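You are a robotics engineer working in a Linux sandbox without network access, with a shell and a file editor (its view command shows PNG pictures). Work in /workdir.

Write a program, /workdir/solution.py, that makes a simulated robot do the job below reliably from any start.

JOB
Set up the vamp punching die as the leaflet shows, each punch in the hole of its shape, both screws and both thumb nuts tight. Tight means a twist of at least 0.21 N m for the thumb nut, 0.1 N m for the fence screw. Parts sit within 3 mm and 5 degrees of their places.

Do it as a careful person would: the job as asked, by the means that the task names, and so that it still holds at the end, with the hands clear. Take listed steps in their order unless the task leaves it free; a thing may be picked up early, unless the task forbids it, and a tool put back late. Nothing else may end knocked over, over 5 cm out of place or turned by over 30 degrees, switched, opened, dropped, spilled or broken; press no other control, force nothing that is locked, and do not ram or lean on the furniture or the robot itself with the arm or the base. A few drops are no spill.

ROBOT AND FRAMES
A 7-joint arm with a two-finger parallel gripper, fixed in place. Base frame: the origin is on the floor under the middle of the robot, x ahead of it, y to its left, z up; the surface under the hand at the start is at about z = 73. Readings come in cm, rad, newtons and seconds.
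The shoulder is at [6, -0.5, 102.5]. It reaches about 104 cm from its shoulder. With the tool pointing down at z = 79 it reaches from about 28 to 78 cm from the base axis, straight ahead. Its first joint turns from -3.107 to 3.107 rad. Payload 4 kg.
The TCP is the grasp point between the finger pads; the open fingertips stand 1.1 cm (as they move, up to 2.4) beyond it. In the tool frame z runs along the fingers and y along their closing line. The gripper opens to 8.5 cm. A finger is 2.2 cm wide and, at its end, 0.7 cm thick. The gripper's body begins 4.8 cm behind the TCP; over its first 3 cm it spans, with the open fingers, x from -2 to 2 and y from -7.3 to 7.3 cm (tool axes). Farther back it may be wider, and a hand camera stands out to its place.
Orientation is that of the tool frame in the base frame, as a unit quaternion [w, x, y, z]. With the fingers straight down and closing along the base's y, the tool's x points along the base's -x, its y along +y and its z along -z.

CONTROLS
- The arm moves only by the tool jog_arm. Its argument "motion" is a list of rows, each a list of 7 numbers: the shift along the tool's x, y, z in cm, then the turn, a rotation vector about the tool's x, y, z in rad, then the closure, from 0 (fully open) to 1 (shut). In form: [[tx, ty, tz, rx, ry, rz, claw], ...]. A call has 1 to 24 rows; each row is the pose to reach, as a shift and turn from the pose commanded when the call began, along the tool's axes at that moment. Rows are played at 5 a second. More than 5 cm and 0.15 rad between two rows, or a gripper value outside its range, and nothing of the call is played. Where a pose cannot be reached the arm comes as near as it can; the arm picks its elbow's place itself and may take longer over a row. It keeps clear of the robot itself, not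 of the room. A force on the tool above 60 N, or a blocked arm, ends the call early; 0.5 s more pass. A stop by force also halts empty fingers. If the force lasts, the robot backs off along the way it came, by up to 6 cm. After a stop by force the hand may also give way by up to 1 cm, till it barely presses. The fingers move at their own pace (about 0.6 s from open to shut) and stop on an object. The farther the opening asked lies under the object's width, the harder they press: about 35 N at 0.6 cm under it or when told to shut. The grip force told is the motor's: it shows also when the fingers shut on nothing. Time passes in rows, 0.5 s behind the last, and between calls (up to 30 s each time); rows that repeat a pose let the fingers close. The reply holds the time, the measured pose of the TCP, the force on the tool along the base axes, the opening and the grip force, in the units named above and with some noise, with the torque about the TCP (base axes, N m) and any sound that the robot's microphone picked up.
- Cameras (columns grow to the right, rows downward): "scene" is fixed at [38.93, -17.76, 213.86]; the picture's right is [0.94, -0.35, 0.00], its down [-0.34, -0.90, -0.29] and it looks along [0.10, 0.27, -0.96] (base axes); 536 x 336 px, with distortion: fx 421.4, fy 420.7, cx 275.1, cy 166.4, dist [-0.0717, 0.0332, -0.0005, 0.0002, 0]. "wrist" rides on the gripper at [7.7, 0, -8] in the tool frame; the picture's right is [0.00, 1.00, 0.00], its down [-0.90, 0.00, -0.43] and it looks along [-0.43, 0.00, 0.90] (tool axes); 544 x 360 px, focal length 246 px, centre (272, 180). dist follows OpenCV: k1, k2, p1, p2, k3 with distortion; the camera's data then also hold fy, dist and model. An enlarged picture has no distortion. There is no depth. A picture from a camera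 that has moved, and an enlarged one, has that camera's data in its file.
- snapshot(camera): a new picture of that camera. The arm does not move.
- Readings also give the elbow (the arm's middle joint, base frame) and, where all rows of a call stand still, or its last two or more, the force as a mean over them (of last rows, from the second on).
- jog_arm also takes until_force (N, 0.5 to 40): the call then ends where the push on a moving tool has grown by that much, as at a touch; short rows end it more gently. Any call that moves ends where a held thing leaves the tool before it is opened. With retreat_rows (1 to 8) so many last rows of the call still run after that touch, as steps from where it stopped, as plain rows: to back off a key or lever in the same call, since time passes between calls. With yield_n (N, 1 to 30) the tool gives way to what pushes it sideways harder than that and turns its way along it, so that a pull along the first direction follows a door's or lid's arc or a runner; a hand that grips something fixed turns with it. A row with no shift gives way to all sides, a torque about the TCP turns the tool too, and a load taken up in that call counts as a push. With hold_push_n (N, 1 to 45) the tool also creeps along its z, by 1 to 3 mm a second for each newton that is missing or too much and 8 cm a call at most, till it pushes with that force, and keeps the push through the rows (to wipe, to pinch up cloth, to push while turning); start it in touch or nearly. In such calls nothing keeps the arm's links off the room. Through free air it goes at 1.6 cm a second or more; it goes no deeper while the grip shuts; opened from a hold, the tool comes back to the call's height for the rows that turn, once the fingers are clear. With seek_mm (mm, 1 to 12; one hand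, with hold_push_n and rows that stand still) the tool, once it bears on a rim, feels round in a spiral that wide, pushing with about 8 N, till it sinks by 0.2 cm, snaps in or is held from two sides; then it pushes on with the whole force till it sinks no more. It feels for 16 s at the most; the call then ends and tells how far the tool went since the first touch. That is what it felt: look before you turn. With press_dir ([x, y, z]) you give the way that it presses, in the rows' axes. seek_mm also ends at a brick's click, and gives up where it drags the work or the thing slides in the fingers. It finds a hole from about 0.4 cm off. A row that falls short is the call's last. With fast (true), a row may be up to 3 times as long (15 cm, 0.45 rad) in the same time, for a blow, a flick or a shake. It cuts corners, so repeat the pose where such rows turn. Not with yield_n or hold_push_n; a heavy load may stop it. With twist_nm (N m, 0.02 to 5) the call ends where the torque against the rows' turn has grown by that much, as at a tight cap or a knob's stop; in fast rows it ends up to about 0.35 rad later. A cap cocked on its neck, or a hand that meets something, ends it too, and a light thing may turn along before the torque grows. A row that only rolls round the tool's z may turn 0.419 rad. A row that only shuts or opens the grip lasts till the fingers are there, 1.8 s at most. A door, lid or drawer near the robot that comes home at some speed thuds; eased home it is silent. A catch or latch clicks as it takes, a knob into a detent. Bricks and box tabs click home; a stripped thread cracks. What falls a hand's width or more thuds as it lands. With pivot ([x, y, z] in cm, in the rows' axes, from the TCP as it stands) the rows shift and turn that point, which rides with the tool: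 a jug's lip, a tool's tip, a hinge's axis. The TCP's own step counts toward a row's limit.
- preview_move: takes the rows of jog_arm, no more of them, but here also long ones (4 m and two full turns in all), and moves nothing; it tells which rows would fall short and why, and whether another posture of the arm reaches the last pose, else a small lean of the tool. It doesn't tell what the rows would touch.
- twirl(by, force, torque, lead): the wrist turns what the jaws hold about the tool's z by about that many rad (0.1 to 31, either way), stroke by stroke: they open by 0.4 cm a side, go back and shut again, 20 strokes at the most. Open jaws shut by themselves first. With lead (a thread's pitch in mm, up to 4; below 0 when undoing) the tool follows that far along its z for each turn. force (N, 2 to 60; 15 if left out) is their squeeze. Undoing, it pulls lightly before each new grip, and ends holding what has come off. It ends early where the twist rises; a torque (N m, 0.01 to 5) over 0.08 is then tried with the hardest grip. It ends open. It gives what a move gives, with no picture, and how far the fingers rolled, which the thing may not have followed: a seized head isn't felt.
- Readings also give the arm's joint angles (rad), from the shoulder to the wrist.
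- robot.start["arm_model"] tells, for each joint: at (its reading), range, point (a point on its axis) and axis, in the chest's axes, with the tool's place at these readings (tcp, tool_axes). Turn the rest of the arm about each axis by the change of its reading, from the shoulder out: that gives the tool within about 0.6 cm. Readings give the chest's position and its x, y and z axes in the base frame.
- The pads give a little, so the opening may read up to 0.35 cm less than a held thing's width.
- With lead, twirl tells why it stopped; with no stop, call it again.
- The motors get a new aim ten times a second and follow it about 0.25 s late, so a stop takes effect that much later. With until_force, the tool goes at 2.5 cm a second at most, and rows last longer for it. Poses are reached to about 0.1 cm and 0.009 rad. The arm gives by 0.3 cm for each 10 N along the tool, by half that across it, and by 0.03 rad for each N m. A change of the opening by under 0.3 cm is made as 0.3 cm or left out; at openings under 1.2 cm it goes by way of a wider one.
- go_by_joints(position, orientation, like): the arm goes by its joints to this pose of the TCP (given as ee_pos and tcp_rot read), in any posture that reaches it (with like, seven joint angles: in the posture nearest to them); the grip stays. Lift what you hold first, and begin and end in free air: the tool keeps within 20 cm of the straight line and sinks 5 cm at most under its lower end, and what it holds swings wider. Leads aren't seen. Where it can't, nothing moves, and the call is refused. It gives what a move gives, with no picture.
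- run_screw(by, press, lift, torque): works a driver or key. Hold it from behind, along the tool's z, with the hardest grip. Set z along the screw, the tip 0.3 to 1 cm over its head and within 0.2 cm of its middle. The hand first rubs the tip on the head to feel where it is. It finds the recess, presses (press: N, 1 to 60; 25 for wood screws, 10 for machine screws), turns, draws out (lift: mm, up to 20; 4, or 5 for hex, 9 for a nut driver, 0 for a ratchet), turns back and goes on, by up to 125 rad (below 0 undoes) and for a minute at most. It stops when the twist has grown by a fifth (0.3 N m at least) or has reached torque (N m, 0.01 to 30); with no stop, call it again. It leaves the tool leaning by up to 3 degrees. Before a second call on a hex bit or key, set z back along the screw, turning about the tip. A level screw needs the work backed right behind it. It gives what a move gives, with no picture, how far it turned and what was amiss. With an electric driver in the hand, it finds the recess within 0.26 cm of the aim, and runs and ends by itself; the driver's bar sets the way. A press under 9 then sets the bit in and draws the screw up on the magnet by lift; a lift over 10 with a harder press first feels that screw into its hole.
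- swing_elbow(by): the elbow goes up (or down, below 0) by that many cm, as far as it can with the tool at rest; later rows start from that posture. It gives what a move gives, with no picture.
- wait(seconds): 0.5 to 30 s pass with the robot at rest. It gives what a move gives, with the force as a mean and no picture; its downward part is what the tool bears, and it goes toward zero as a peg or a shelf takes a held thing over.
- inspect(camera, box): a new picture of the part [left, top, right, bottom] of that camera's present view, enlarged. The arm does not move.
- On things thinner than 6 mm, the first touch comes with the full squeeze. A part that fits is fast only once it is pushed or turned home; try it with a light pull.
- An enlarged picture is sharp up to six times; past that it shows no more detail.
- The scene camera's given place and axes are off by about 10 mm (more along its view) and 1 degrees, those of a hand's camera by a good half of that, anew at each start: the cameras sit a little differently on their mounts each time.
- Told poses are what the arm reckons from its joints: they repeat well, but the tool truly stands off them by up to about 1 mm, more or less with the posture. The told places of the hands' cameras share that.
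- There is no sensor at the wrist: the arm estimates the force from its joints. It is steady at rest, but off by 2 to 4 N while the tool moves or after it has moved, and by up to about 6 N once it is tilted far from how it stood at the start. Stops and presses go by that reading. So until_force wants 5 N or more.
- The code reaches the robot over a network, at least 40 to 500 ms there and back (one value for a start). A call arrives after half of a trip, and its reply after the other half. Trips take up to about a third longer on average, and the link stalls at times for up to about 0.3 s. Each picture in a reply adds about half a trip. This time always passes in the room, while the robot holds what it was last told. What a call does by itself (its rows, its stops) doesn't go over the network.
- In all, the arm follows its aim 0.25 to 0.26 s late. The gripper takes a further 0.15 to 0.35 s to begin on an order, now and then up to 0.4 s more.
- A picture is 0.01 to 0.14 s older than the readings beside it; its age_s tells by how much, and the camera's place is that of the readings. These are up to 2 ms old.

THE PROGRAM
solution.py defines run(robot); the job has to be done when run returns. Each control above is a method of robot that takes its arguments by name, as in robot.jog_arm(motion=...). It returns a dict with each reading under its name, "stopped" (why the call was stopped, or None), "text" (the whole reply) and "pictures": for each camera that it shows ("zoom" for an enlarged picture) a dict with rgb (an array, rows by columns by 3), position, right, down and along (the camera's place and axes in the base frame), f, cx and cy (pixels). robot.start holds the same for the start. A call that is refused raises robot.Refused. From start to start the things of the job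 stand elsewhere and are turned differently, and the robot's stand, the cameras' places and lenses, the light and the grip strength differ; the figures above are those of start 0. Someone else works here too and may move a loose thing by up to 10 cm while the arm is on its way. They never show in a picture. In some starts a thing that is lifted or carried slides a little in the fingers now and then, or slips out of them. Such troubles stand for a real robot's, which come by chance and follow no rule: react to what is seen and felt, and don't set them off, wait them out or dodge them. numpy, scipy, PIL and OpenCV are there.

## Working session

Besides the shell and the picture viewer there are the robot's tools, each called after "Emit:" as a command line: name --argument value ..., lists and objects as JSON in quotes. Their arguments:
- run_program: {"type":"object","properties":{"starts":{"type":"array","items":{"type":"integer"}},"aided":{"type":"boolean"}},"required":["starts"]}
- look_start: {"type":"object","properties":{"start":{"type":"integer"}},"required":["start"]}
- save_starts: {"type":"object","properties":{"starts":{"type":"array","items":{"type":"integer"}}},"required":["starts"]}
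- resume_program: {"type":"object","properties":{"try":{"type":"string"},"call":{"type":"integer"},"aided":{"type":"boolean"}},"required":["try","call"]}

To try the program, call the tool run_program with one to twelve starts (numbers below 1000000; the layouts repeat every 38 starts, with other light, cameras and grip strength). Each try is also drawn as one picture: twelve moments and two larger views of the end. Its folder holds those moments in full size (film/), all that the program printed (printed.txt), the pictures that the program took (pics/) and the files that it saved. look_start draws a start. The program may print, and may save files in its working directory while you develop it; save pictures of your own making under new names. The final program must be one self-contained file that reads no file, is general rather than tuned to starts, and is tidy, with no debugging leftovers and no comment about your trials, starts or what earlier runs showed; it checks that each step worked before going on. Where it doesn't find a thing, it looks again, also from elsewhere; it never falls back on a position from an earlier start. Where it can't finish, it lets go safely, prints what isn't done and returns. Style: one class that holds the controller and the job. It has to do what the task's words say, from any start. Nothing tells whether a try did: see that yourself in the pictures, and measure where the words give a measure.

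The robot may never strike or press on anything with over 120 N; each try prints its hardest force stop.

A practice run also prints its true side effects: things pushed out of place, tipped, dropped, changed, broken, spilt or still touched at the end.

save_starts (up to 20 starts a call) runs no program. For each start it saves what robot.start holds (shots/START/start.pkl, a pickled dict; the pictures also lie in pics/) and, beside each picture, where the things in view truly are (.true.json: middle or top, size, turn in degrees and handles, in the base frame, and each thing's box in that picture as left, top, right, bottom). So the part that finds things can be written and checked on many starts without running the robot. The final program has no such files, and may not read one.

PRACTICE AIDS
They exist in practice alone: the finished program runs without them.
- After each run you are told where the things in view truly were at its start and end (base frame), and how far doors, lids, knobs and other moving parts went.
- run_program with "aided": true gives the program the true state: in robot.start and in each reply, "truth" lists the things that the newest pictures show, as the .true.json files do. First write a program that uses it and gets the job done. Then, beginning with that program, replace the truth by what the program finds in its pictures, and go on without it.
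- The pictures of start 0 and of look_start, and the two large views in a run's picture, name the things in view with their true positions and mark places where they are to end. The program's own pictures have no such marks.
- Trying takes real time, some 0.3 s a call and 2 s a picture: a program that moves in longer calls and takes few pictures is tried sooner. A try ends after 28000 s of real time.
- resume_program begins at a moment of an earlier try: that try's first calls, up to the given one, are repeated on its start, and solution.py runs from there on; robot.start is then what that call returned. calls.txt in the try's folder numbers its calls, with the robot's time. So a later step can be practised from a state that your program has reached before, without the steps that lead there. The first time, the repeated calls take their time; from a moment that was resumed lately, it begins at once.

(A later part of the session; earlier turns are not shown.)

```bash
cd /workdir; cat src/a_geom.py src/b_vision.py
```

```text
"""Sets up the vamp punching die as its leaflet shows.

Lengths are in cm, angles in rad, poses are 4x4 matrices. The die's frame has its origin on the
board under the middle of the base, x along the base, y away from the fence and z up.
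"""
from contextlib import suppress
from functools import lru_cache
from itertools import islice, product
from types import SimpleNamespace as Record

import cv2
import numpy as np
from numpy.linalg import inv, norm
from scipy import ndimage
from scipy.spatial.transform import Rotation

X, Y, Z = np.eye(3)
deg = np.radians


def changed(record, **fields):
    return Record(**{**vars(record), **fields})


# ---------------------------------------------------------------- poses

def pose(shift=(0, 0, 0), turn=(0, 0, 0)):
    """The pose with this position and rotation vector."""
    result = np.eye(4)
    result[:3, :3] = cv2.Rodrigues(np.array(turn, float))[0]
    result[:3, 3] = shift
    return result


def nudged(place, shift=(0, 0, 0), turn=(0, 0, 0)):
    """The pose turned about its own origin and shifted, both along the outer axes."""
    result = pose(turn=turn) @ place
    result[:3, 3] = place[:3, 3] + shift
    return result


def carry(place, points):
    return np.asarray(points, float) @ place[:3, :3].T + place[:3, 3]


def turn_of(place):
    return Rotation.from_matrix(place[:3, :3]).as_rotvec()


def unit(vector):
    return vector / np.maximum(norm(vector, axis=-1, keepdims=True), 1e-9)


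def turn_onto(a, b):
    """The shortest turn that takes direction a to direction b."""
    axis = np.cross(a, b)
    return unit(axis) * np.arctan2(norm(axis), a @ b)


def yaw_of(direction):
    return np.arctan2(direction[1], direction[0])


def wrap(angle):
    return (angle + np.pi) % (2 * np.pi) - np.pi


def circle_of(count):
    return np.arange(count) * 2 * np.pi / count


# ---------------------------------------------------------------- shapes

def disc(diameter, x=0, y=0, corners=24):
    angles = circle_of(corners)
    return np.c_[np.cos(angles), np.sin(angles)] * diameter / 2 + (x, y)


def oblong(length, width, x=0, y=0, rounding=0):
    corners = np.array([(1, 1), (-1, 1), (-1, -1), (1, -1)]) * (length / 2 - rounding, width / 2 - rounding)
    if rounding:
        angles = (np.arange(4)[:, None] + np.linspace(0, 1, 4)).ravel() * np.pi / 2
        corners = np.repeat(corners, 4, axis=0) + rounding * np.c_[np.cos(angles), np.sin(angles)]
    return corners + (x, y)


def diamond(side, x=0, y=0):
    return disc(side * 2 ** 0.5, x, y, corners=4)


def shape(*prisms, spacing=0.2, colour=None, painted=1):
    """A body of convex prisms (outline, bottom, top, holes...): its edge samples and bounding planes.

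    A sample holds its point, the edge's direction and the normals of the two faces that meet there.
    So many prisms as are painted, from the first on, have the colour.
    """
    samples, hulls, corners, ends = [], [], [], []

    def add_edge(start, end, face_a, face_b):
        count = max(1, round(norm(end - start) / spacing))
        for share in (np.arange(count) + 0.5) / count:
            samples.append([start + share * (end - start), unit(end - start), face_a, face_b])

    for outline, bottom, top, *holes in prisms:
        ring = np.c_[outline, np.zeros(len(outline))]
        following = np.roll(ring, -1, axis=0)
        sides = unit(np.cross(following - ring, Z))
        for i, side in enumerate(sides):
            add_edge(ring[i] + bottom * Z, ring[i] + top * Z, sides[i - 1], side)
        for height, face in ((bottom, -Z), (top, Z)):
            for start, end, side in zip(ring, following, sides):
                add_edge(start + height * Z, end + height * Z, side, face)
            for hole in holes:
                for start, end in zip(hole, np.roll(hole, -1, axis=0)):
                    add_edge(np.r_[start, height], np.r_[end, height], face, face)
        hulls.append(np.r_[np.c_[sides, -(sides * ring).sum(1)], [[0, 0, 1, -top], [0, 0, -1, bottom]]])
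        corners.append(np.r_[ring + bottom * Z, ring + top * Z])
        ends.append(len(samples))
    points, along, face_a, face_b = np.array(samples).transpose(1, 0, 2)
    bend = (face_a * face_b).sum(1)
    low, high = points.min(0), points.max(0)
    return Record(points=points, along=along, face_a=face_a, face_b=face_b, sharp=(bend < 0.5) | (bend > 0.9999),
                  colour=colour, painted=np.arange(len(points)) < ends[:painted][-1], hulls=hulls, corners=corners,
                  middle=(low + high) / 2, radius=norm(high - low) / 2, top=high[2])


def hidden(points, eye, body):
    """Which points the body hides from the eye, all in the body's frame."""
    result = np.zeros(len(points), bool)
    for planes in body.hulls:
        start = points @ planes[:, :3].T + planes[:, 3] + 0.02
        slope = (eye - points) @ planes[:, :3].T
        crossing = -start / np.where(abs(slope) < 1e-9, 1e-9, slope)
        enter = np.where(slope < 0, crossing, 0).max(1).clip(0)
        result |= enter < np.where(slope >= 0, crossing, 1).min(1)
    return result


def facing_edges(body, eye):
    """The numbers of the body's edge samples that the eye (in its frame) sees, and which are on its outline."""
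    sight = eye - body.points
    a, b = (sight * body.face_a).sum(1) > 0, (sight * body.face_b).sum(1) > 0
    seen = np.flatnonzero((a ^ b) | (body.sharp & a))
    if len(body.hulls) > 1:
        seen = seen[~hidden(body.points[seen], eye, body)]
    return seen, (a ^ b)[seen]


# ---------------------------------------------------------------- pictures

def project(view, points):
    """The pixels of points that are given in the camera's frame."""
    return points[..., :2] / np.maximum(points[..., 2:], 0.1) * view.f + view.centre


def sample(image, pixels):
    rows = pixels.reshape(len(pixels), -1, 2).astype(np.float32)
    values = cv2.remap(image, rows, None, cv2.INTER_LINEAR, borderMode=cv2.BORDER_REPLICATE)
    return values.reshape(pixels.shape[:-1] + image.shape[2:])


def tones(view):
    """The picture on a logarithmic scale, where an edge is as strong in the shade as in the light."""
    return cv2.GaussianBlur(np.log(view.rgb + np.float32(30)), (0, 0), 0.8)


def contour(view, body, place):
    """The body's visible edge samples: points (its frame), pixels, outward normals, and which bound its colour.

    The body's place and those of the view's blockers (body, place) are given in the camera's frame.
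    """
    seen, outline = facing_edges(body, inv(place)[:3, 3])
    points = carry(place, body.points[seen])
    pixels = project(view, points)
    along, outward = (project(view, points + 0.01 * way[seen] @ place[:3, :3].T) - pixels
                      for way in (body.along, body.face_a + body.face_b))
    normals = unit(along) @ [[0, 1], [-1, 0]]
    normals[(normals * outward).sum(1) < 0] *= -1
    keep = (pixels > 4).all(1) & (pixels < np.array(view.rgb.shape[1::-1]) - 5).all(1)
    keep &= norm(along, axis=1) * points[:, 2] / view.f > 0.002
    sight = unit(carry(place, body.middle))
    for blocker, spot in view.blockers:
        middle = carry(spot, blocker.middle)
        if norm(middle - (middle @ sight) * sight) < blocker.radius + body.radius:
            back = inv(spot)
            keep[keep] = ~hidden(carry(back, points[keep]), back[:3, 3], blocker)
    return body.points[seen][keep], pixels[keep], normals[keep], (outline & body.painted[seen])[keep]


def nearest_edges(image, pixels, normals, reach):
    """How far along each normal the likeliest edge lies, and how clear it is (0 to 1)."""
    steps = np.arange(-np.ceil(reach) - 2, np.ceil(reach) + 3)
    lines = pixels[:, None] + steps[:, None] * normals[:, None]
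    aside = normals[:, None] @ [[0, 1], [-1, 0]]
    left, middle, right = (sample(image, lines + k * aside) for k in (-1, 0, 1))
    band = (left + middle + right) / 3
    across = norm(band[:, 2:] - band[:, :-2], axis=2)
    lengthwise = norm(right - left, axis=2)[:, 1:-1]
    clear = (across - lengthwise).clip(0)
    clear = (clear / (across + 0.12))[:, 1:-1]
    before, here, after = across[:, :-2], across[:, 1:-1], across[:, 2:]
    steps = steps[2:-2]
    clear = clear * ((here >= before) & (here > after))
    best = np.arange(len(pixels)), (clear * np.exp(-(steps / reach) ** 2)).argmax(1)
    fraction = (after - before)[best] / np.maximum(2 * (2 * here - before - after)[best], 1e-6)
    return steps[best[1]] + fraction.clip(-0.5, 0.5), clear[best]


def align(sightings, spread, reaches):
    """Finds the figures that bring bodies onto their edges in pictures.

    A sighting is (view, body, place), where place(figures) is the body's pose in the camera's frame.
    The figures are expected within spread of zero; reaches are the search ranges (cm) of the rounds.
    Returns the figures and, for each sighting, how well its visible samples lie on edges and their number.
    """
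    spread = np.array(spread, float)
    figures = np.zeros(len(spread))
    images = [tones(view) for view, *_ in sightings]
    for reach in (*reaches, 0):
        matches, support = [], []
        for image, (view, body, place) in zip(images, sightings):
            spot = place(figures)
            points, pixels, normals, _ = contour(view, body, spot)
            if len(points) < 4:
                support.append((0, 0))
                continue
            scale = view.f / norm(carry(spot, body.middle))
            span = max(2.0, max(reach, 0.04) * scale)
            offsets, clear = nearest_edges(image, pixels, normals, span)
            support.append(((clear * np.exp(-(offsets / span) ** 2)).mean(), len(points)))
            slopes = [((project(view, carry(place(figures + step), points)) - pixels) * normals).sum(1) / 1e-3
                      for step in np.diag(spread * 1e-3)] if reach else []
            matches.append((np.transpose(slopes), offsets, clear, np.full(len(points), span)))
        if not reach or not matches:
            break
        slopes, offsets, clear, span = (np.concatenate(column) for column in zip(*matches))
        step = np.zeros(len(spread))
        for _ in range(4):
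            weights = clear / span ** 2 / (1 + (3 * (offsets - slopes @ step) / span) ** 2)
            step = np.linalg.solve(slopes.T * weights @ slopes + np.eye(len(spread)),
                                   slopes.T * weights @ offsets - figures / spread)
        figures = figures + step * spread
    return figures, np.reshape(support, (-1, 2)).T


def edge_field(image, blur):
    """Thin edges as their doubled direction times their clearness, spread over blur pixels."""
    gx, gy = (cv2.Sobel(image, cv2.CV_32F, *order, scale=0.25) for order in ((1, 0), (0, 1)))
    cos, sin, power = ((a * b).sum(2) for a, b in ((gx - gy, gx + gy), (2 * gx, gy), (np.hypot(gx, gy),) * 2))
    strength = np.sqrt(power)
    angle = np.arctan2(sin, cos) / 2
    grid = np.dstack(np.meshgrid(*map(np.arange, image.shape[1::-1])))
    step = np.dstack([np.cos(angle), np.sin(angle)])
    ridge = (strength >= sample(strength, grid + step)) & (strength > sample(strength, grid - step))
    field = np.dstack([cos, sin]) * (ridge / (power + 0.15 ** 2))[..., None]
    return cv2.GaussianBlur(field.astype(np.float32), (0, 0), blur) * blur * 2.5


def doubled(normals):
    return np.c_[normals[:, 0] ** 2 - normals[:, 1] ** 2, 2 * normals[:, 0] * normals[:, 1]]


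def grid_of(step, *reaches):
    """Shifts a step apart, up to the given reach along each axis."""
    return np.array(list(product(*[step * np.arange(-round(r / step), round(r / step) + 1) for r in reaches])))


def colour_field(view, colour, blur):
    """Which way this colour fades in the picture, spread over blur pixels; 1 where it ends at once."""
    image = cv2.GaussianBlur(np.float32(tint(view, colour)), (0, 0), blur)
    return np.dstack([cv2.Sobel(image, cv2.CV_32F, *order, scale=-0.31 * blur) for order in ((1, 0), (0, 1))])


def slide(views, body, places, shifts, blur):
    """Rates how well the body lies on edges at each of the places, moved by each of that place's shifts."""
    total, count = np.zeros(np.shape(shifts)[:2]), np.zeros((len(places), 1))
    for view in views:
        back = inv(view.eye)
        width = max(1, blur * view.scale)
        field = edge_field(tones(view), width)
        if body.colour:
            field = np.dstack([field, colour_field(view, body.colour, width)])
        for i, place in enumerate(places):
            points, _, normals, bounding = contour(view, body, back @ place)
            if len(points):
                pattern = np.c_[doubled(normals), normals * bounding[:, None] / max(bounding.mean(), 0.3)]
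                moved = carry(back @ place, points) + (shifts[i] @ back[:3, :3].T)[:, None]
                total[i] += (sample(field, project(view, moved)) * pattern[:, :field.shape[2]]).sum((1, 2))
                count[i] += len(points)
    return total / (count + 10)


def standing_out(views, body, place):
    """How much more of its colour the views show just inside the body's outline than just outside (up to 1)."""
    steps = []
    for view in views:
        _, pixels, normals, bounding = contour(view, body, inv(view.eye) @ place)
        if bounding.any():
            lines = pixels[bounding, None] + view.scale * np.array([-0.2, -0.1, 0.15, 0.3])[:, None] * normals[bounding, None]
            steps.extend(sample(tint(view, body.colour), lines) @ [0.5, 0.5, -0.5, -0.5])
    return np.sum(steps) / (len(steps) + 10)


def best_pose(views, body, places, shifts, blur, costs=0):
    scores = slide(views, body, places, [shifts] * len(places), blur) - costs
    place, shift = np.unravel_index(scores.argmax(), scores.shape)
    return nudged(places[place], shifts[shift])


def plan_view(view, image, plane, size, cell):
    """The image as it falls on a plane, in cells from the plane's origin on."""
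    onto = (inv(view.eye) @ plane)[:3, [0, 1, 3]] * (cell, cell, 1)
    lens = np.array([[view.f, 0, view.centre[0]], [0, view.f, view.centre[1]], [0, 0, 1]])
    return cv2.warpPerspective(image, lens @ onto, size, flags=cv2.INTER_LINEAR | cv2.WARP_INVERSE_MAP)


def amid(views, bodies):
    """The views, with these bodies (body, place) as blockers too."""
    return [changed(view, blockers=view.blockers + [(body, inv(view.eye) @ place) for body, place in bodies])
            for view in views]


def open_pixels(view):
    """1 where no blocker is in the picture."""
    mask = np.ones(view.rgb.shape[:2], np.float32)
    for body, place in view.blockers:
        for corners in body.corners:
            cv2.fillConvexPoly(mask, cv2.convexHull(project(view, carry(place, corners)).astype(np.int32)), 0)
    return mask


def plan_edges(views, plane, extent, cell):
    """The edges that the views agree on in a plane."""
    size = tuple(2 * int(length / cell) for length in extent)
    field, cover = np.zeros((size[1], size[0], 2), np.float32), np.zeros(size[::-1], np.float32)
    for view in views:
        image, valid = (plan_view(view, layer, plane, size, cell / 2) for layer in (tones(view), open_pixels(view)))
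        valid = cv2.erode(valid, np.ones((7, 7))) > 0.99
        field += edge_field(image, 1.6) * valid[..., None]
        cover += valid
    field = cv2.resize(field / (cover + 0.3)[..., None], None, fx=0.5, fy=0.5, interpolation=cv2.INTER_AREA)
    return Record(field=field, plane=plane @ pose((cell / 4, cell / 4, 0)), cell=cell)


def outline_matches(edges, sort):
    """Places of a flat thing whose top face lies in the plane of these edges, the likeliest first."""
    body, height = sort.body, sort.grip[1]
    rim = (abs(body.points[:, 2] - height) < 1e-6) & (body.face_b[:, 2] > 0.5)
    points, normals = body.points[rim] / edges.cell, np.cross(body.along[rim], Z)
    half = int(norm(points[:, :2], axis=1).max()) + 2
    field = np.pad(edges.field, ((half, half), (half, half), (0, 0)))
    best, best_angle = np.zeros((2, *edges.field.shape[:2]))
    for angle in np.arange(0, np.pi * (2 if sort.turns == 1 else 1), 1.5 / half):
        turn = pose(turn=Z * angle)
        x, y = np.round(carry(turn, points)[:, :2] + half).astype(int).T
        pattern = np.zeros((2 * half + 1, 2 * half + 1, 2), np.float32)
        np.add.at(pattern, (y, x), doubled(carry(turn, normals)) / len(points))
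        score = cv2.matchTemplate(field, pattern, cv2.TM_CCORR)
        best_angle[score > best] = angle
        best = np.maximum(best, score)
    peaks = np.argwhere(best == ndimage.maximum_filter(best, 7))
    return [edges.plane @ pose((x * edges.cell, y * edges.cell, -height), Z * (best_angle[y, x] + half_turn))
            for y, x in peaks[np.argsort(-best[tuple(peaks.T)])[:60]]
            for half_turn in ((0, np.pi) if sort.turns == 1 else (0,))]


def refine(views, body, place, spread, reaches):
    """Moves the body onto its edges, by about spread (shift, turn about its middle) along the outer axes.

    Returns how well the views bear it out (its support, 0 to 1) and its place.
    """
    centred = place @ pose(body.middle)

    def moved(figures):
        return nudged(centred, figures[:3], figures[3:]) @ pose(-body.middle)

    sightings = [(view, body, lambda figures, back=inv(view.eye): back @ moved(figures)) for view in views]
    figures, (support, count) = align(sightings, np.maximum(spread, 1e-4), reaches)
    support = support @ count / max(count.sum() + 10, 0.25 * len(body.points))
    if body.colour:
        support = 0.8 * support + 0.55 * standing_out(views, body, moved(figures))
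    return support, moved(figures)


def best_of(fits):
    return max(fits, key=lambda fit: fit[0])


def cut_out(view, point, radius):
    """The part of a view round this point, or None if the point is not in it."""
    seen = carry(inv(view.eye), point)
    middle, size = project(view, seen), np.array(view.rgb.shape[1::-1])
    border = 0.8 * view.f / seen[2]
    if (middle < border).any() or (middle > size - border).any():
        return None
    half = radius * view.f / seen[2] + 8
    left, top = (middle - half).clip(0).astype(int)
    right, bottom = (middle + half).astype(int)
    return changed(view, rgb=view.rgb[top:bottom, left:right], centre=view.centre - (left, top))


def cut_outs(views, point, radius):
    return [part for part in (cut_out(view, point, radius) for view in views) if part]


HUES = {'red': (15, 18, 0.12, 0.45), 'bronze': (47, 14, 0.3, 0.55), 'gold': (77, 14, 0.35, 0.75),
        'green': (137, 18, 0.22, 0.5), 'blue': (215, 35, 0.04, 0.3)}


def tint(view, colour):
    """How much each pixel looks like this colour, from 0 to 1."""
    red, green, blue = cv2.split(tones(view))
    purity, hue = cv2.cartToPolar(red - green, green - blue)
    if colour in ('grey', 'black'):
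        step = max(1, round(view.scale * (0.35 if colour == 'grey' else 0.8)))
        usual_purity, usual_tone = (cv2.resize(ndimage.median_filter(layer[step // 2::step, step // 2::step], 9), layer.shape[::-1])
                                    for layer in (purity, green))
        paler = (usual_purity - purity) / (0.5 * usual_purity + 0.04)
        darker = (usual_tone - green) / 0.3
        if colour == 'grey':
            return (paler.clip(-1, 1) + 0.5 * abs(darker).clip(0, 1) - 0.15).clip(0, 1)
        return (1.4 - purity / (0.7 * usual_purity + 0.03)).clip(0, 1) * (darker + 0.7).clip(0.25, 1)
    middle, width, weak, strong = HUES[colour]
    return np.exp(-(wrap(hue - deg(middle)) / deg(width)) ** 4) * ((purity - weak) / (strong - weak)).clip(0, 1)


def spots(views, plane, extent, heights, colour, size, cell=0.2):
    """Points above a plane where the views agree on a spot of this colour and size, the clearest first."""
    cells = tuple(int(length / cell) for length in extent)
    total, cover = np.zeros((2, len(heights), cells[1], cells[0]), np.float32)
    for view in views:
        free = cv2.erode(open_pixels(view), np.ones((5, 5)))
        layers = np.dstack([cv2.GaussianBlur(tint(view, colour) * free, (0, 0), 1.2), free])
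        for i, height in enumerate(heights):
            flat = plan_view(view, layers, plane @ pose(Z * height), cells, cell)
            total[i] += flat[..., 0]
            cover[i] += flat[..., 1]
    mean = total / np.maximum(cover, 2.5)
    mean = np.array([cv2.GaussianBlur(layer, (0, 0), 0.25 * size / cell) - cv2.GaussianBlur(layer, (0, 0), size / cell)
                     for layer in mean ** 1.5])
    peaks = np.argwhere((mean == ndimage.maximum_filter(mean, (3, 5, 5))) & (mean > 0.015))
    peaks = peaks[np.argsort(-mean[tuple(peaks.T)])]
    return carry(plane, np.c_[peaks[:, 2] * cell, peaks[:, 1] * cell, heights[peaks[:, 0]]])
```

```bash
cd /workdir; export OPENBLAS_NUM_THREADS=1; cat dev/twirls.py dev/lg.sh dev/cl.sh; python dev/twirls.py 022 1 | cut -c1-220 | head -50; sed -n 284,296p src/e_class.py
```

```text
import re,sys,numpy as np
R=sys.argv[1]; lead=sys.argv[2]
import glob
for d in sorted(glob.glob(f'/workdir/runs/{R}_start*'),key=lambda p:int(p.split('start')[1])):
    L=open(d+'/calls.log').read().split('\n'); log=open(d+'/log.txt').read()
    cal=re.search(r'calib.*?\[.*?\] \[.*?\] \[\s*\S+\s+\S+\s+(\S+?)\s*\]',log); out=[]
    for i,l in enumerate(L):
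        if ' twirl ' in l and f"'lead': {lead}," in l:
            g=lambda l,k:[float(x) for x in re.search(k+r': \[(.*?)\]',l)[1].split(',')]
            a,b=g(L[i-1],'ee_pos'),g(l,'ee_pos'); st=re.search(r'stopped: (.*)',l); st=st[1] if st else ''
            tag='T' if 'torque asked' in st else 'x' if 'nothing' in st else 'H' if 'hard' in st else '?' if st else '+'
            out.append('%s%.2f>%.2f/%.0f/f%.0f'%(tag,a[2],b[2],float(re.search(r'rolled: (\S+)',l)[1]),g(l,'force')[2]))
    print(d.split('start')[1],cal[1],*out[:13])
#!/bin/sh
# usage: lg.sh run_start from to  -> log lines with call numbers in range
sed -E 's/ +(v[0-9]+)/ \1/g; s/; the commanded pose is now the measured one//' runs/$1/log.txt | awk -v a=$2 -v b=$3 '{ if (match($0,/\[[0-9]+ t/)) {n=substr($0,RSTART+1,RLENGTH-3)+0}; if (n>=a && n<=b) print }' | sed -E 's/( v[0-9]+){8,}( v[0-9]+)/ ..\2/; s/ r[0-9]+ c[0-9]+//' | cut -c1-${4:-220}
#!/bin/sh
# usage: cl.sh run_start from to  -> calls
awk -v a=$2 -v b=$3 '$1>=a && $1<=b' runs/$1/calls.log | sed -E 's/tcp_rot[^|]*\| //; s/joint angles.*chest axes[^|]*//; s/; the commanded pose is now the measured one//' | cut -c1-${4:-330}
0 73.857 x79.68>79.85/3/f1 x79.65>79.99/0/f0 +79.59>79.30/16/f0 x79.64>80.01/0/f-0 x79.38>79.60/0/f2 +79.60>79.37/16/f-0 x79.64>79.64/0/f1 +79.35>79.03/16/f1 +79.32>79.07/16/f0 x79.15>79.41/0/f1 x79.11>79.46/1/f1 x79.11>
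2 72.304 x79.70>79.87/0/f2 +79.67>79.36/16/f2 x79.84>79.88/0/f2 x79.36>79.94/0/f-0 x79.68>79.88/0/f0 x79.33>79.37/14/f1 x79.93>79.94/0/f1 x79.39>79.40/0/f2 x79.67>79.87/0/f2 x79.16>79.48/0/f2 x79.90>79.91/0/f2 x79.18>79.
3 73.879 +79.63>79.30/16/f-2 +79.65>79.33/16/f1 +79.42>79.11/16/f1 +79.37>79.14/16/f-0 T79.15>79.06/7/f1 T79.12>79.04/6/f-0
4 73.737 x79.72>79.84/0/f0 x79.84>80.04/0/f-0 x79.67>79.84/0/f0
7 73.752 x79.67>79.84/0/f0 x79.67>79.83/0/f0 x79.70>79.85/0/f0 +79.64>79.44/12/f-1 x79.70>79.87/0/f0 x79.52>79.53/9/f2 x79.71>79.84/0/f1 x79.54>79.55/0/f0 x79.74>79.86/0/f1 x79.29>79.51/0/f1 x79.73>79.83/0/f-0 x79.26>79.
9 73.778 x79.68>79.87/0/f1 x79.63>79.93/0/f1 x79.69>79.87/0/f1 +79.57>79.28/16/f1 x79.62>79.84/1/f0 +79.35>79.02/16/f1 x79.62>79.92/0/f1 T79.11>78.95/5/f1 x79.61>79.82/0/f0 x79.78>79.85/0/f1
10 73.857 x79.79>80.03/4/f1 +79.64>79.31/16/f1 x79.63>79.77/8/f1 +79.32>79.07/16/f3 x79.52>79.85/1/f1 x79.20>79.53/0/f1 +79.46>79.17/16/f1 x79.15>79.45/0/f2 H79.26>79.00/13/f0 x79.17>79.69/0/f5 +78.97>79.03/8/f1 x79.71>7
11 73.836 +79.63>79.21/16/f1 +79.62>79.28/16/f-1 +79.38>79.00/16/f0 +79.41>79.02/16/f0 +79.11>78.95/16/f0 T79.08>78.95/6/f-0 T79.05>79.00/5/f1
13 73.92 H79.76>79.75/11/f0 +79.67>79.39/16/f2 x79.52>79.65/7/f1 +79.45>79.17/13/f2 +79.35>79.06/16/f1 T79.21>79.01/9/f0 T79.18>79.04/3/f1
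14 73.764
16 73.852 x79.67>79.96/0/f-0 x79.65>79.89/1/f0 x79.59>79.95/0/f-0 +79.60>79.38/16/f-1 x79.63>79.95/0/f-0 x79.33>79.44/8/f-1 x79.66>79.90/0/f-1 x79.40>79.37/5/f0 x79.65>79.78/6/f-1 T79.09>79.02/7/f-0 x79.56>79.80/0/f-1
19 73.789 x79.68>79.89/0/f2 +79.61>79.23/16/f0 x79.88>79.88/0/f0 x79.40>79.64/0/f1 x79.66>79.88/0/f0 x79.63>79.64/0/f2 x79.68>79.88/0/f0 x79.45>79.62/0/f0 x79.65>79.86/1/f0 x79.51>79.62/0/f1 x79.87>79.87/0/f1 x79.62>79.6
            place = find_base(views, old @ pose((-25, -20, 0)), (50, 40))[1]
            support, place = track(views, BASE, nudged(place, Z * (old - place)[2, 3]))
        self.note('die', round(support, 2), self.where(place, True))
        if support < BASE.sure:
            self.outdated = True
            raise Setback('the die is not where it was')
        for thing in self.things:
            if (abs(carry(inv(old) @ thing.place, thing.sort.body.middle)[:2]) < (10.2, 5)).all():
                thing.place = place @ inv(old) @ thing.place
        fence, screws = self.steps[0], [step for step in self.steps if step.sort is SCREW]
        if self.is_seated(fence) and not any(step.tight for step in screws):
            support, fence.thing.place = track(amid(views, self.bodies(fence.thing)), FENCE, fence.thing.place)
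            self.note('fence', round(support, 2), self.where(fence.thing.place))
```

```bash
cd /workdir; cat dev/mock.py; cat dev/vlib.py | head -60; cat src/build.sh
```

```text
exec(open('/workdir/dev/all.py').read())
KINDS={k.name:k for k in FLAT_SORTS+SMALL_SORTS+(BASE,)}
class Mock:
    class Refused(Exception): pass
    def __init__(s,st):
        s.start=pickle.load(open(f'/workdir/shots/{st}/start.pkl','rb')); s.T=nudged(hand(0.3),(50,15,105)); s.q=joints_for(s.T); s.w=8.5; s.t=0; s.calls=0; s.me=None; s.warned=0
        s.start.update(s.reply())
    def reply(s,stopped=None):
        return {'ee_pos':s.T[:3,3],'tcp_rot':np.roll(Rotation.from_matrix(s.T[:3,:3]).as_quat(),1),'joint angles':s.q,'grip_width':s.w,'stopped':stopped,'text':'','time_s':s.t,'fingers rolled':1,'force':[0,0,0]}
    def jog_arm(s,motion,**k):
        assert 1<=len(motion)<=24; base=s.T; bad={}; s.calls+=1; s.t+=0.9+len(motion)*.2; prev=np.eye(4)
        for r in motion:
            P=pose(r[:3],r[3:6]); assert 0<=r[6]<=1
            assert norm(P[:3,3]-prev[:3,3])<=5 and norm(turn_of(inv(prev)@P))<=.15,('row too long',norm(P[:3,3]-prev[:3,3]),norm(turn_of(inv(prev)@P)))
            prev=P; s.T=base@P; q=s.q+min((wrap(p-s.q) for p in postures(s.T)),key=norm)
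            if norm(tool_at(q)[:3,3]-s.T[:3,3])>.05: bad['reach']=round(norm(tool_at(q)[:3,3]-s.T[:3,3]),2)
            if abs(q[4:]).max()>3.05 or abs(q[5])>2.04: bad['limit']=q
            if abs(q-s.q).max()>.6: bad['jump']=(s.q,q)
            s.q=q
            if s.me and s.me.room:
                d=sunk(s.me.room.ground,carry(s.T,np.concatenate(hand_points(max(round(s.w,1),.1),max(round(s.w,1),.1)))))
                if d>max(0.02,bad.get('hit',(0,))[0]): bad['hit']=(round(float(d),2),s.me.where(s.T))
        if bad:
            import traceback; fs=[f.name for f in traceback.extract_stack()][-6:-3]
            if 'drag' not in fs and s.warned<6: s.warned+=1; print('   !!',s.me.open_steps()[0].sort.name,fs,bad)
        w=8.5*(1-r[6]); s.w=s.width if w<0.1 else w
        return s.reply()
    def go_by_joints(s,position,orientation,like): s.q=np.array(like); s.T=tool_at(like); return s.reply()
    def twirl(s,**k): s.T=nudged(s.T,-Z*0.3); return s.reply('the twist rose to the torque asked for')
    def swing_elbow(s,by): return s.reply()
class Blind(DieSetter):
    verbose=False
    def note(s,*a):
        if s.verbose and a[0]=='plan' or a[0] in('SETBACK','drag','neighbour'): print('  ',*a)
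    def where(s,p,b=0): return np.round((inv(s.board)@p)[:3,3],1)
    def find_die(s):
        s.board=s.S['frame']; s.told_mount=s.S['told_mount']; s.correction=s.S['correction']; s.base=Record(sort=BASE,place=s.board,seated=True,trusted=True); s.things=[s.base]; s.backdrop=BACKDROP,s.board; s.chart()
    def find_leaflet(s):
        super().find_leaflet(); s.backdrop=STAND,s.board@pose((3,19.5,-.9))@pose(turn=X*deg(60)); s.chart()
    def photo(s,points,margin): return Record(eye=np.eye(4),blockers=[],opening=s.opening)
    def find_things(s,views,wanted):
        assert s.surveys==1,'second survey'
        s.things=[s.base]+[Record(sort=KINDS[n],place=p,seated=False,trusted=True) for n,p in pickle.load(open(f'runs/019_start{s.st}/things.pkl','rb')) if n!='base']
        for t in s.things[1:]:
            t.place=settled([],t.sort,t.place,s.footing(t))
            if 'flip' in sys.argv and t.sort.colour and t.place[2,2]>.99 and t.sort is not SPRING: t.place=t.place@pose(Z*t.sort.body.top,X*np.pi)
        s.outdated=False
        s.chart()
    def drag(s,thing): s.robot.width=0.; s.drags=getattr(s,'drags',0)+1; assert s.drags<4,'drags'; return super().drag(thing)
    def pick(s,thing,grip): s.robot.width=grip.width; super().pick(thing,grip)
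refine=lambda views,body,place,*a:(0.7,place)
best_pose=lambda views,body,places,*a:places[len(places)//2]
find_in_hand=lambda views,sort,expected,*a:expected
track=locate=lambda views,sort,place,*a:(0.7,place)
find_small=lambda *a:[]
slide=lambda views,body,places,shifts,blur:np.zeros(np.shape(shifts)[:2])
if __name__=='__main__':
  for st in eval(sys.argv[1]):
    r=Mock(st); s=Blind(r); s.st=st; s.S=loads(st)[0]; r.me=s; s.verbose='v' in sys.argv; t0=time.process_time()
    try: s.work()
    except (Setback,AssertionError) as e: print('FAILED',e)
    print(st,'calls',r.calls,'time %.0f cpu %.0f'%(r.t,time.process_time()-t0),flush=True)
import sys,pickle,time,glob
sys.path.insert(0,'/workdir/dev')
from frames import dieframe,things
from mont import mont
import numpy as np
np.set_printoptions(precision=3,suppress=True,linewidth=170)
def draw(view,items,scale=1,crop=None):
    im=cv2.resize(np.ascontiguousarray(view.rgb[:,:,::-1]),None,fx=scale,fy=scale,interpolation=cv2.INTER_CUBIC)
    for body,place,bl,*c in items:
        _,px,n,_=contour(changed(view,blockers=bl),body,place)
        for p in px: cv2.circle(im,tuple(int(x) for x in np.round(((p+0.5)*scale-0.5)*16)),12,c[0] if c else (255,0,255),-1,cv2.LINE_AA,4)
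    return im
def fit_dims(make,sight,x0,spread,reaches,verbose=False):
    """sight: list of (view, key, place(x), blockers); make(x,key)->shape. joint GN over x (dims and poses)."""
    x=np.array(x0,float); spread=np.array(spread,float); ims=[tones(s[0]) for s in sight]
    for reach in reaches:
        rows=[]; sup=[]; cache={}
        def mk(k,key):
            if (k,key) not in cache:
                y=x.copy()
                if k>=0: y[k]+=1e-5
                cache[k,key]=make(y,key)
            return cache[k,key]
        for im,(v,key,place,bl,idx) in zip(ims,sight):
            b=mk(-1,key); T=place(x); pts,px,n,_=contour(changed(v,blockers=bl),b,T)
            if len(pts)<4: sup.append(0); continue
            look={tuple(p):i for i,p in enumerate(b.points)}; ii=np.array([look[tuple(p)] for p in pts])
            span=max(2,reach*v.f/norm(carry(T,b.middle))); off,cl=nearest_edges(im,px,n,span)
            J=np.zeros((len(pts),len(x)))
            for k in idx:
                y=x.copy(); y[k]+=1e-5; bb=mk(k,key) if k<make.n else b
                if len(bb.points)!=len(b.points): bb=b
                J[:,k]=((project(v,carry(place(y),bb.points[ii]))-px)*n).sum(1)/1e-5*spread[k]
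            rows.append((J,off,cl,np.full(len(pts),span))); sup.append((cl*np.exp(-(off/span)**2)).mean())
        J,off,cl,span=(np.concatenate(c) for c in zip(*rows)); st=np.zeros(len(x))
        for _ in range(4):
            w=cl/span**2/(1+(3*(off-J@st)/span)**2)
            st=np.linalg.solve(J.T*w@J+np.eye(len(x)),J.T*w@off-(x-x0)/spread)
        x=x+st*spread
    return x,np.array(sup)
def loadv(run,n):
    v=Record(**pickle.load(open(f'/workdir/runs/{run}/v{n:03d}.pkl','rb')))
    if not hasattr(v,'scale'):
        ray=v.eye[:3,:3]@np.r_[(np.array([272,180])-v.centre)/v.f,1]; v.scale=v.f/((75-v.eye[2,3])/ray[2])
    return v
def show(run,ns,out='/workdir/m0.png',cols=3,size=None):
    ims=[]
    for n in ns:
        im=np.ascontiguousarray(loadv(run,n).rgb[:,:,::-1]); cv2.putText(im,str(n),(5,20),0,0.7,(255,0,255),2); ims.append(im)
    mont(ims,cols,out,size)
STARTS=(0,2,4,9,10,11,13,14,16,19)
def loads(st,r='019'):
    run=f'{r}_start{st}'; S=pickle.load(open(f'/workdir/runs/{run}/survey.pkl','rb')); return S,[loadv(run,n) for n in S['views']]
def ortho(V,frame,corner,extent,z,cell,grid=5):
    size=tuple(int(e/cell) for e in extent); acc=np.zeros((size[1],size[0],3),np.float32); cov=np.zeros(size[::-1],np.float32)
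    for v in V:
        pl=frame@pose((*corner,z)); m=plan_view(v,open_pixels(v),pl,size,cell); acc+=plan_view(v,v.rgb.astype(np.float32),pl,size,cell)*m[...,None]; cov+=m
    im=np.ascontiguousarray((acc/np.maximum(cov,1e-3)[...,None]).astype(np.uint8)[::-1,:,::-1])
    if grid:
        for u in np.arange(np.ceil(corner[0]/grid)*grid,corner[0]+extent[0],grid):
#!/bin/sh
# usage: build.sh [dev run file]
cd /workdir
if [ -n "$1" ]; then cat src/[a-y]_*.py dev/hooks.py $1 > solution.py; else cat src/[a-z]_*.py | grep -v '^ *self\.note(' > solution.py; fi
```

```bash
cd /workdir; grep -h -o 'stopped: [^|]*' runs/022_start*/calls.log | sed -E 's/[-0-9.]+/N/g' | cut -c1-170 | sort | uniq -c | sort -rn | head -14; echo; grep -h -o 'gripped [-0-9.]*' runs/022_start*/log.txt | awk '{print $2}' | sort -n | uniq -c | tr '\n' ' '; echo; grep -h -o '\] fence [0-9.]*' runs/022_start*/log.txt | awk '{printf "%.1f\n",$3}' | sort -n | uniq -c | tr '\n' ' '; echo; for s in 0 2 3 4 7 9 10 11 13 14 16 19; do echo $s $(grep -o 'examine fence [0-9.]* \[[^]]*\]' runs/022_start$s/log.txt | sed -n 2,4p | sed 's/examine fence//'); done
```

```text
     54 stopped: the grip shut on nothing
     28 stopped: the twist at the wrist rose to the torque asked for
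     14 stopped: the jaws are shut, and hold nothing
      2 stopped: it turns too hard, or the strokes slip, at about N N m

      1 -0.09       1 -0.08       6 -0.07       7 -0.06      10 -0.05      17 -0.04      22 -0.03      34 -0.02      34 -0.01      22 -0.0      16 0.0      29 0.01      32 0.02      18 0.03      11 0.04      10 0.05       4 0.06       4 0.07       1 0.08       1 0.23 
     18 0.1      24 0.2       5 0.5     165 0.6      44 0.7 
0 0.69 [0.03 -3.71 1.71 t0 h-179.6]
2 0.63 [-0.03 -3.74 1.69 t1 h180.0]
3 0.64 [-0.06 -3.71 1.60 t1 h179.9]
4 0.71 [0.08 -3.74 1.74 t0 h180.0] 0.69 [0.10 -3.68 1.76 t0 h0.2] 0.09 [0.83 -4.71 1.62 t0 h-14.0]
7 0.69 [0.01 -3.69 1.72 t1 h-179.9]
9 0.67 [-3.41 10.03 0.09 t0 h170.8] 0.66 [-0.01 -3.74 1.72 t3 h179.9] 0.66 [0.08 -4.10 1.71 t8 h178.0]
10 0.25 [-9.00 11.33 0.03 t1 h-1.7] 0.25 [-8.99 11.33 0.04 t2 h-1.7] 0.64 [-8.99 11.06 0.03 t1 h174.6]
11 0.71 [0.06 -3.72 1.61 t2 h-180.0]
13 0.69 [-0.08 -3.73 1.63 t1 h-179.9]
14 0.22 [4.82 -12.66 0.35 t0 h18.8] 0.23 [4.83 -12.68 0.33 t1 h18.7] 0.57 [10.74 -10.66 0.26 t1 h18.7]
16 0.67 [-0.04 -3.70 1.67 t2 h-179.7]
19 0.68 [0.08 -3.73 1.75 t1 h179.8]
```

```bash
cd /workdir; grep -h -o '.\{80\}left the tool.\{80\}' runs/022_start*/calls.log | sed -E 's/[-0-9.]+/N/g' | sort | uniq -c | sort -rn | head -4; grep -h 'left the tool' runs/022_start3/calls.log | head -1 | cut -c1-200;  grep -h -o 'SETBACK.*' runs/022_start*/log.txt | sed -E 's/[-0-9.]+/N/g' | cut -c1-150 | sort | uniq -c | sort -rn | head -20; for s in 0 2 3 4 7 9 10 11 13 14 16 19; do echo $s $(grep -c '\] fence 0.[12]' runs/022_start$s/log.txt); done | tr '\n' ';'
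```

```text
318 jog_arm 5 {} time_s: 1076.7 | ee_pos: [31.1, 60.2, 78.53] | tcp_rot: [0.0, 0.385, 0.923, 0.001] | force: [1.6, -0.2, -1.6] | mean force: [1.53, -0.32, -0.65] | moment: [0.08, 0.33, -0.19] | grip_w
     31 SETBACK the fingers meet something over the screw
     14 SETBACK stopped in row N: the held thing left the tool; the commanded pose is now the measured one
     13 SETBACK the strike plate cannot be gripped
     11 SETBACK the fence has slipped out
      5 SETBACK the die is not where it was
      4 SETBACK the screw has slipped out
      3 SETBACK the fence is not where it was
      2 SETBACK the thumb nut has slipped out
      2 SETBACK the strike plate has slipped out
      2 SETBACK the spring has moved
      2 SETBACK the slot punch has slipped out
      2 SETBACK the screw is not where it was
      2 SETBACK the fence does not go into its seat
      2 SETBACK the bush has slipped out
      1 SETBACK the strike plate does not go into its seat
      1 SETBACK the spring is not where it was
      1 SETBACK the slot punch is not where it was
      1 SETBACK the screw has moved
      1 SETBACK the round punch is not where it was
      1 SETBACK the round punch does not go into its seat
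0 0;2 0;3 0;4 41;7 0;9 0;10 0;11 0;13 0;14 0;16 0;19 0;
```

```bash
cd /workdir; for s in 0 2 3 4 7 9 10 11 13 14 16 19; do echo $s $(grep -c 'meet something over the screw' runs/022_start$s/log.txt); done | tr '\n' ';'; echo; for s in 0 2 7 10 16 19; do grep -B3 -m2 'meet something over the screw' runs/022_start$s/log.txt | sed -E 's/ +v[0-9]+//g; s/ r[0-9]+ c[0-9]+//' | grep -E 'examine|SETBACK' | cut -c1-130; done
```

```text
0 0;2 0;3 0;4 33;7 0;9 0;10 0;11 0;13 0;14 0;16 0;19 0;
```

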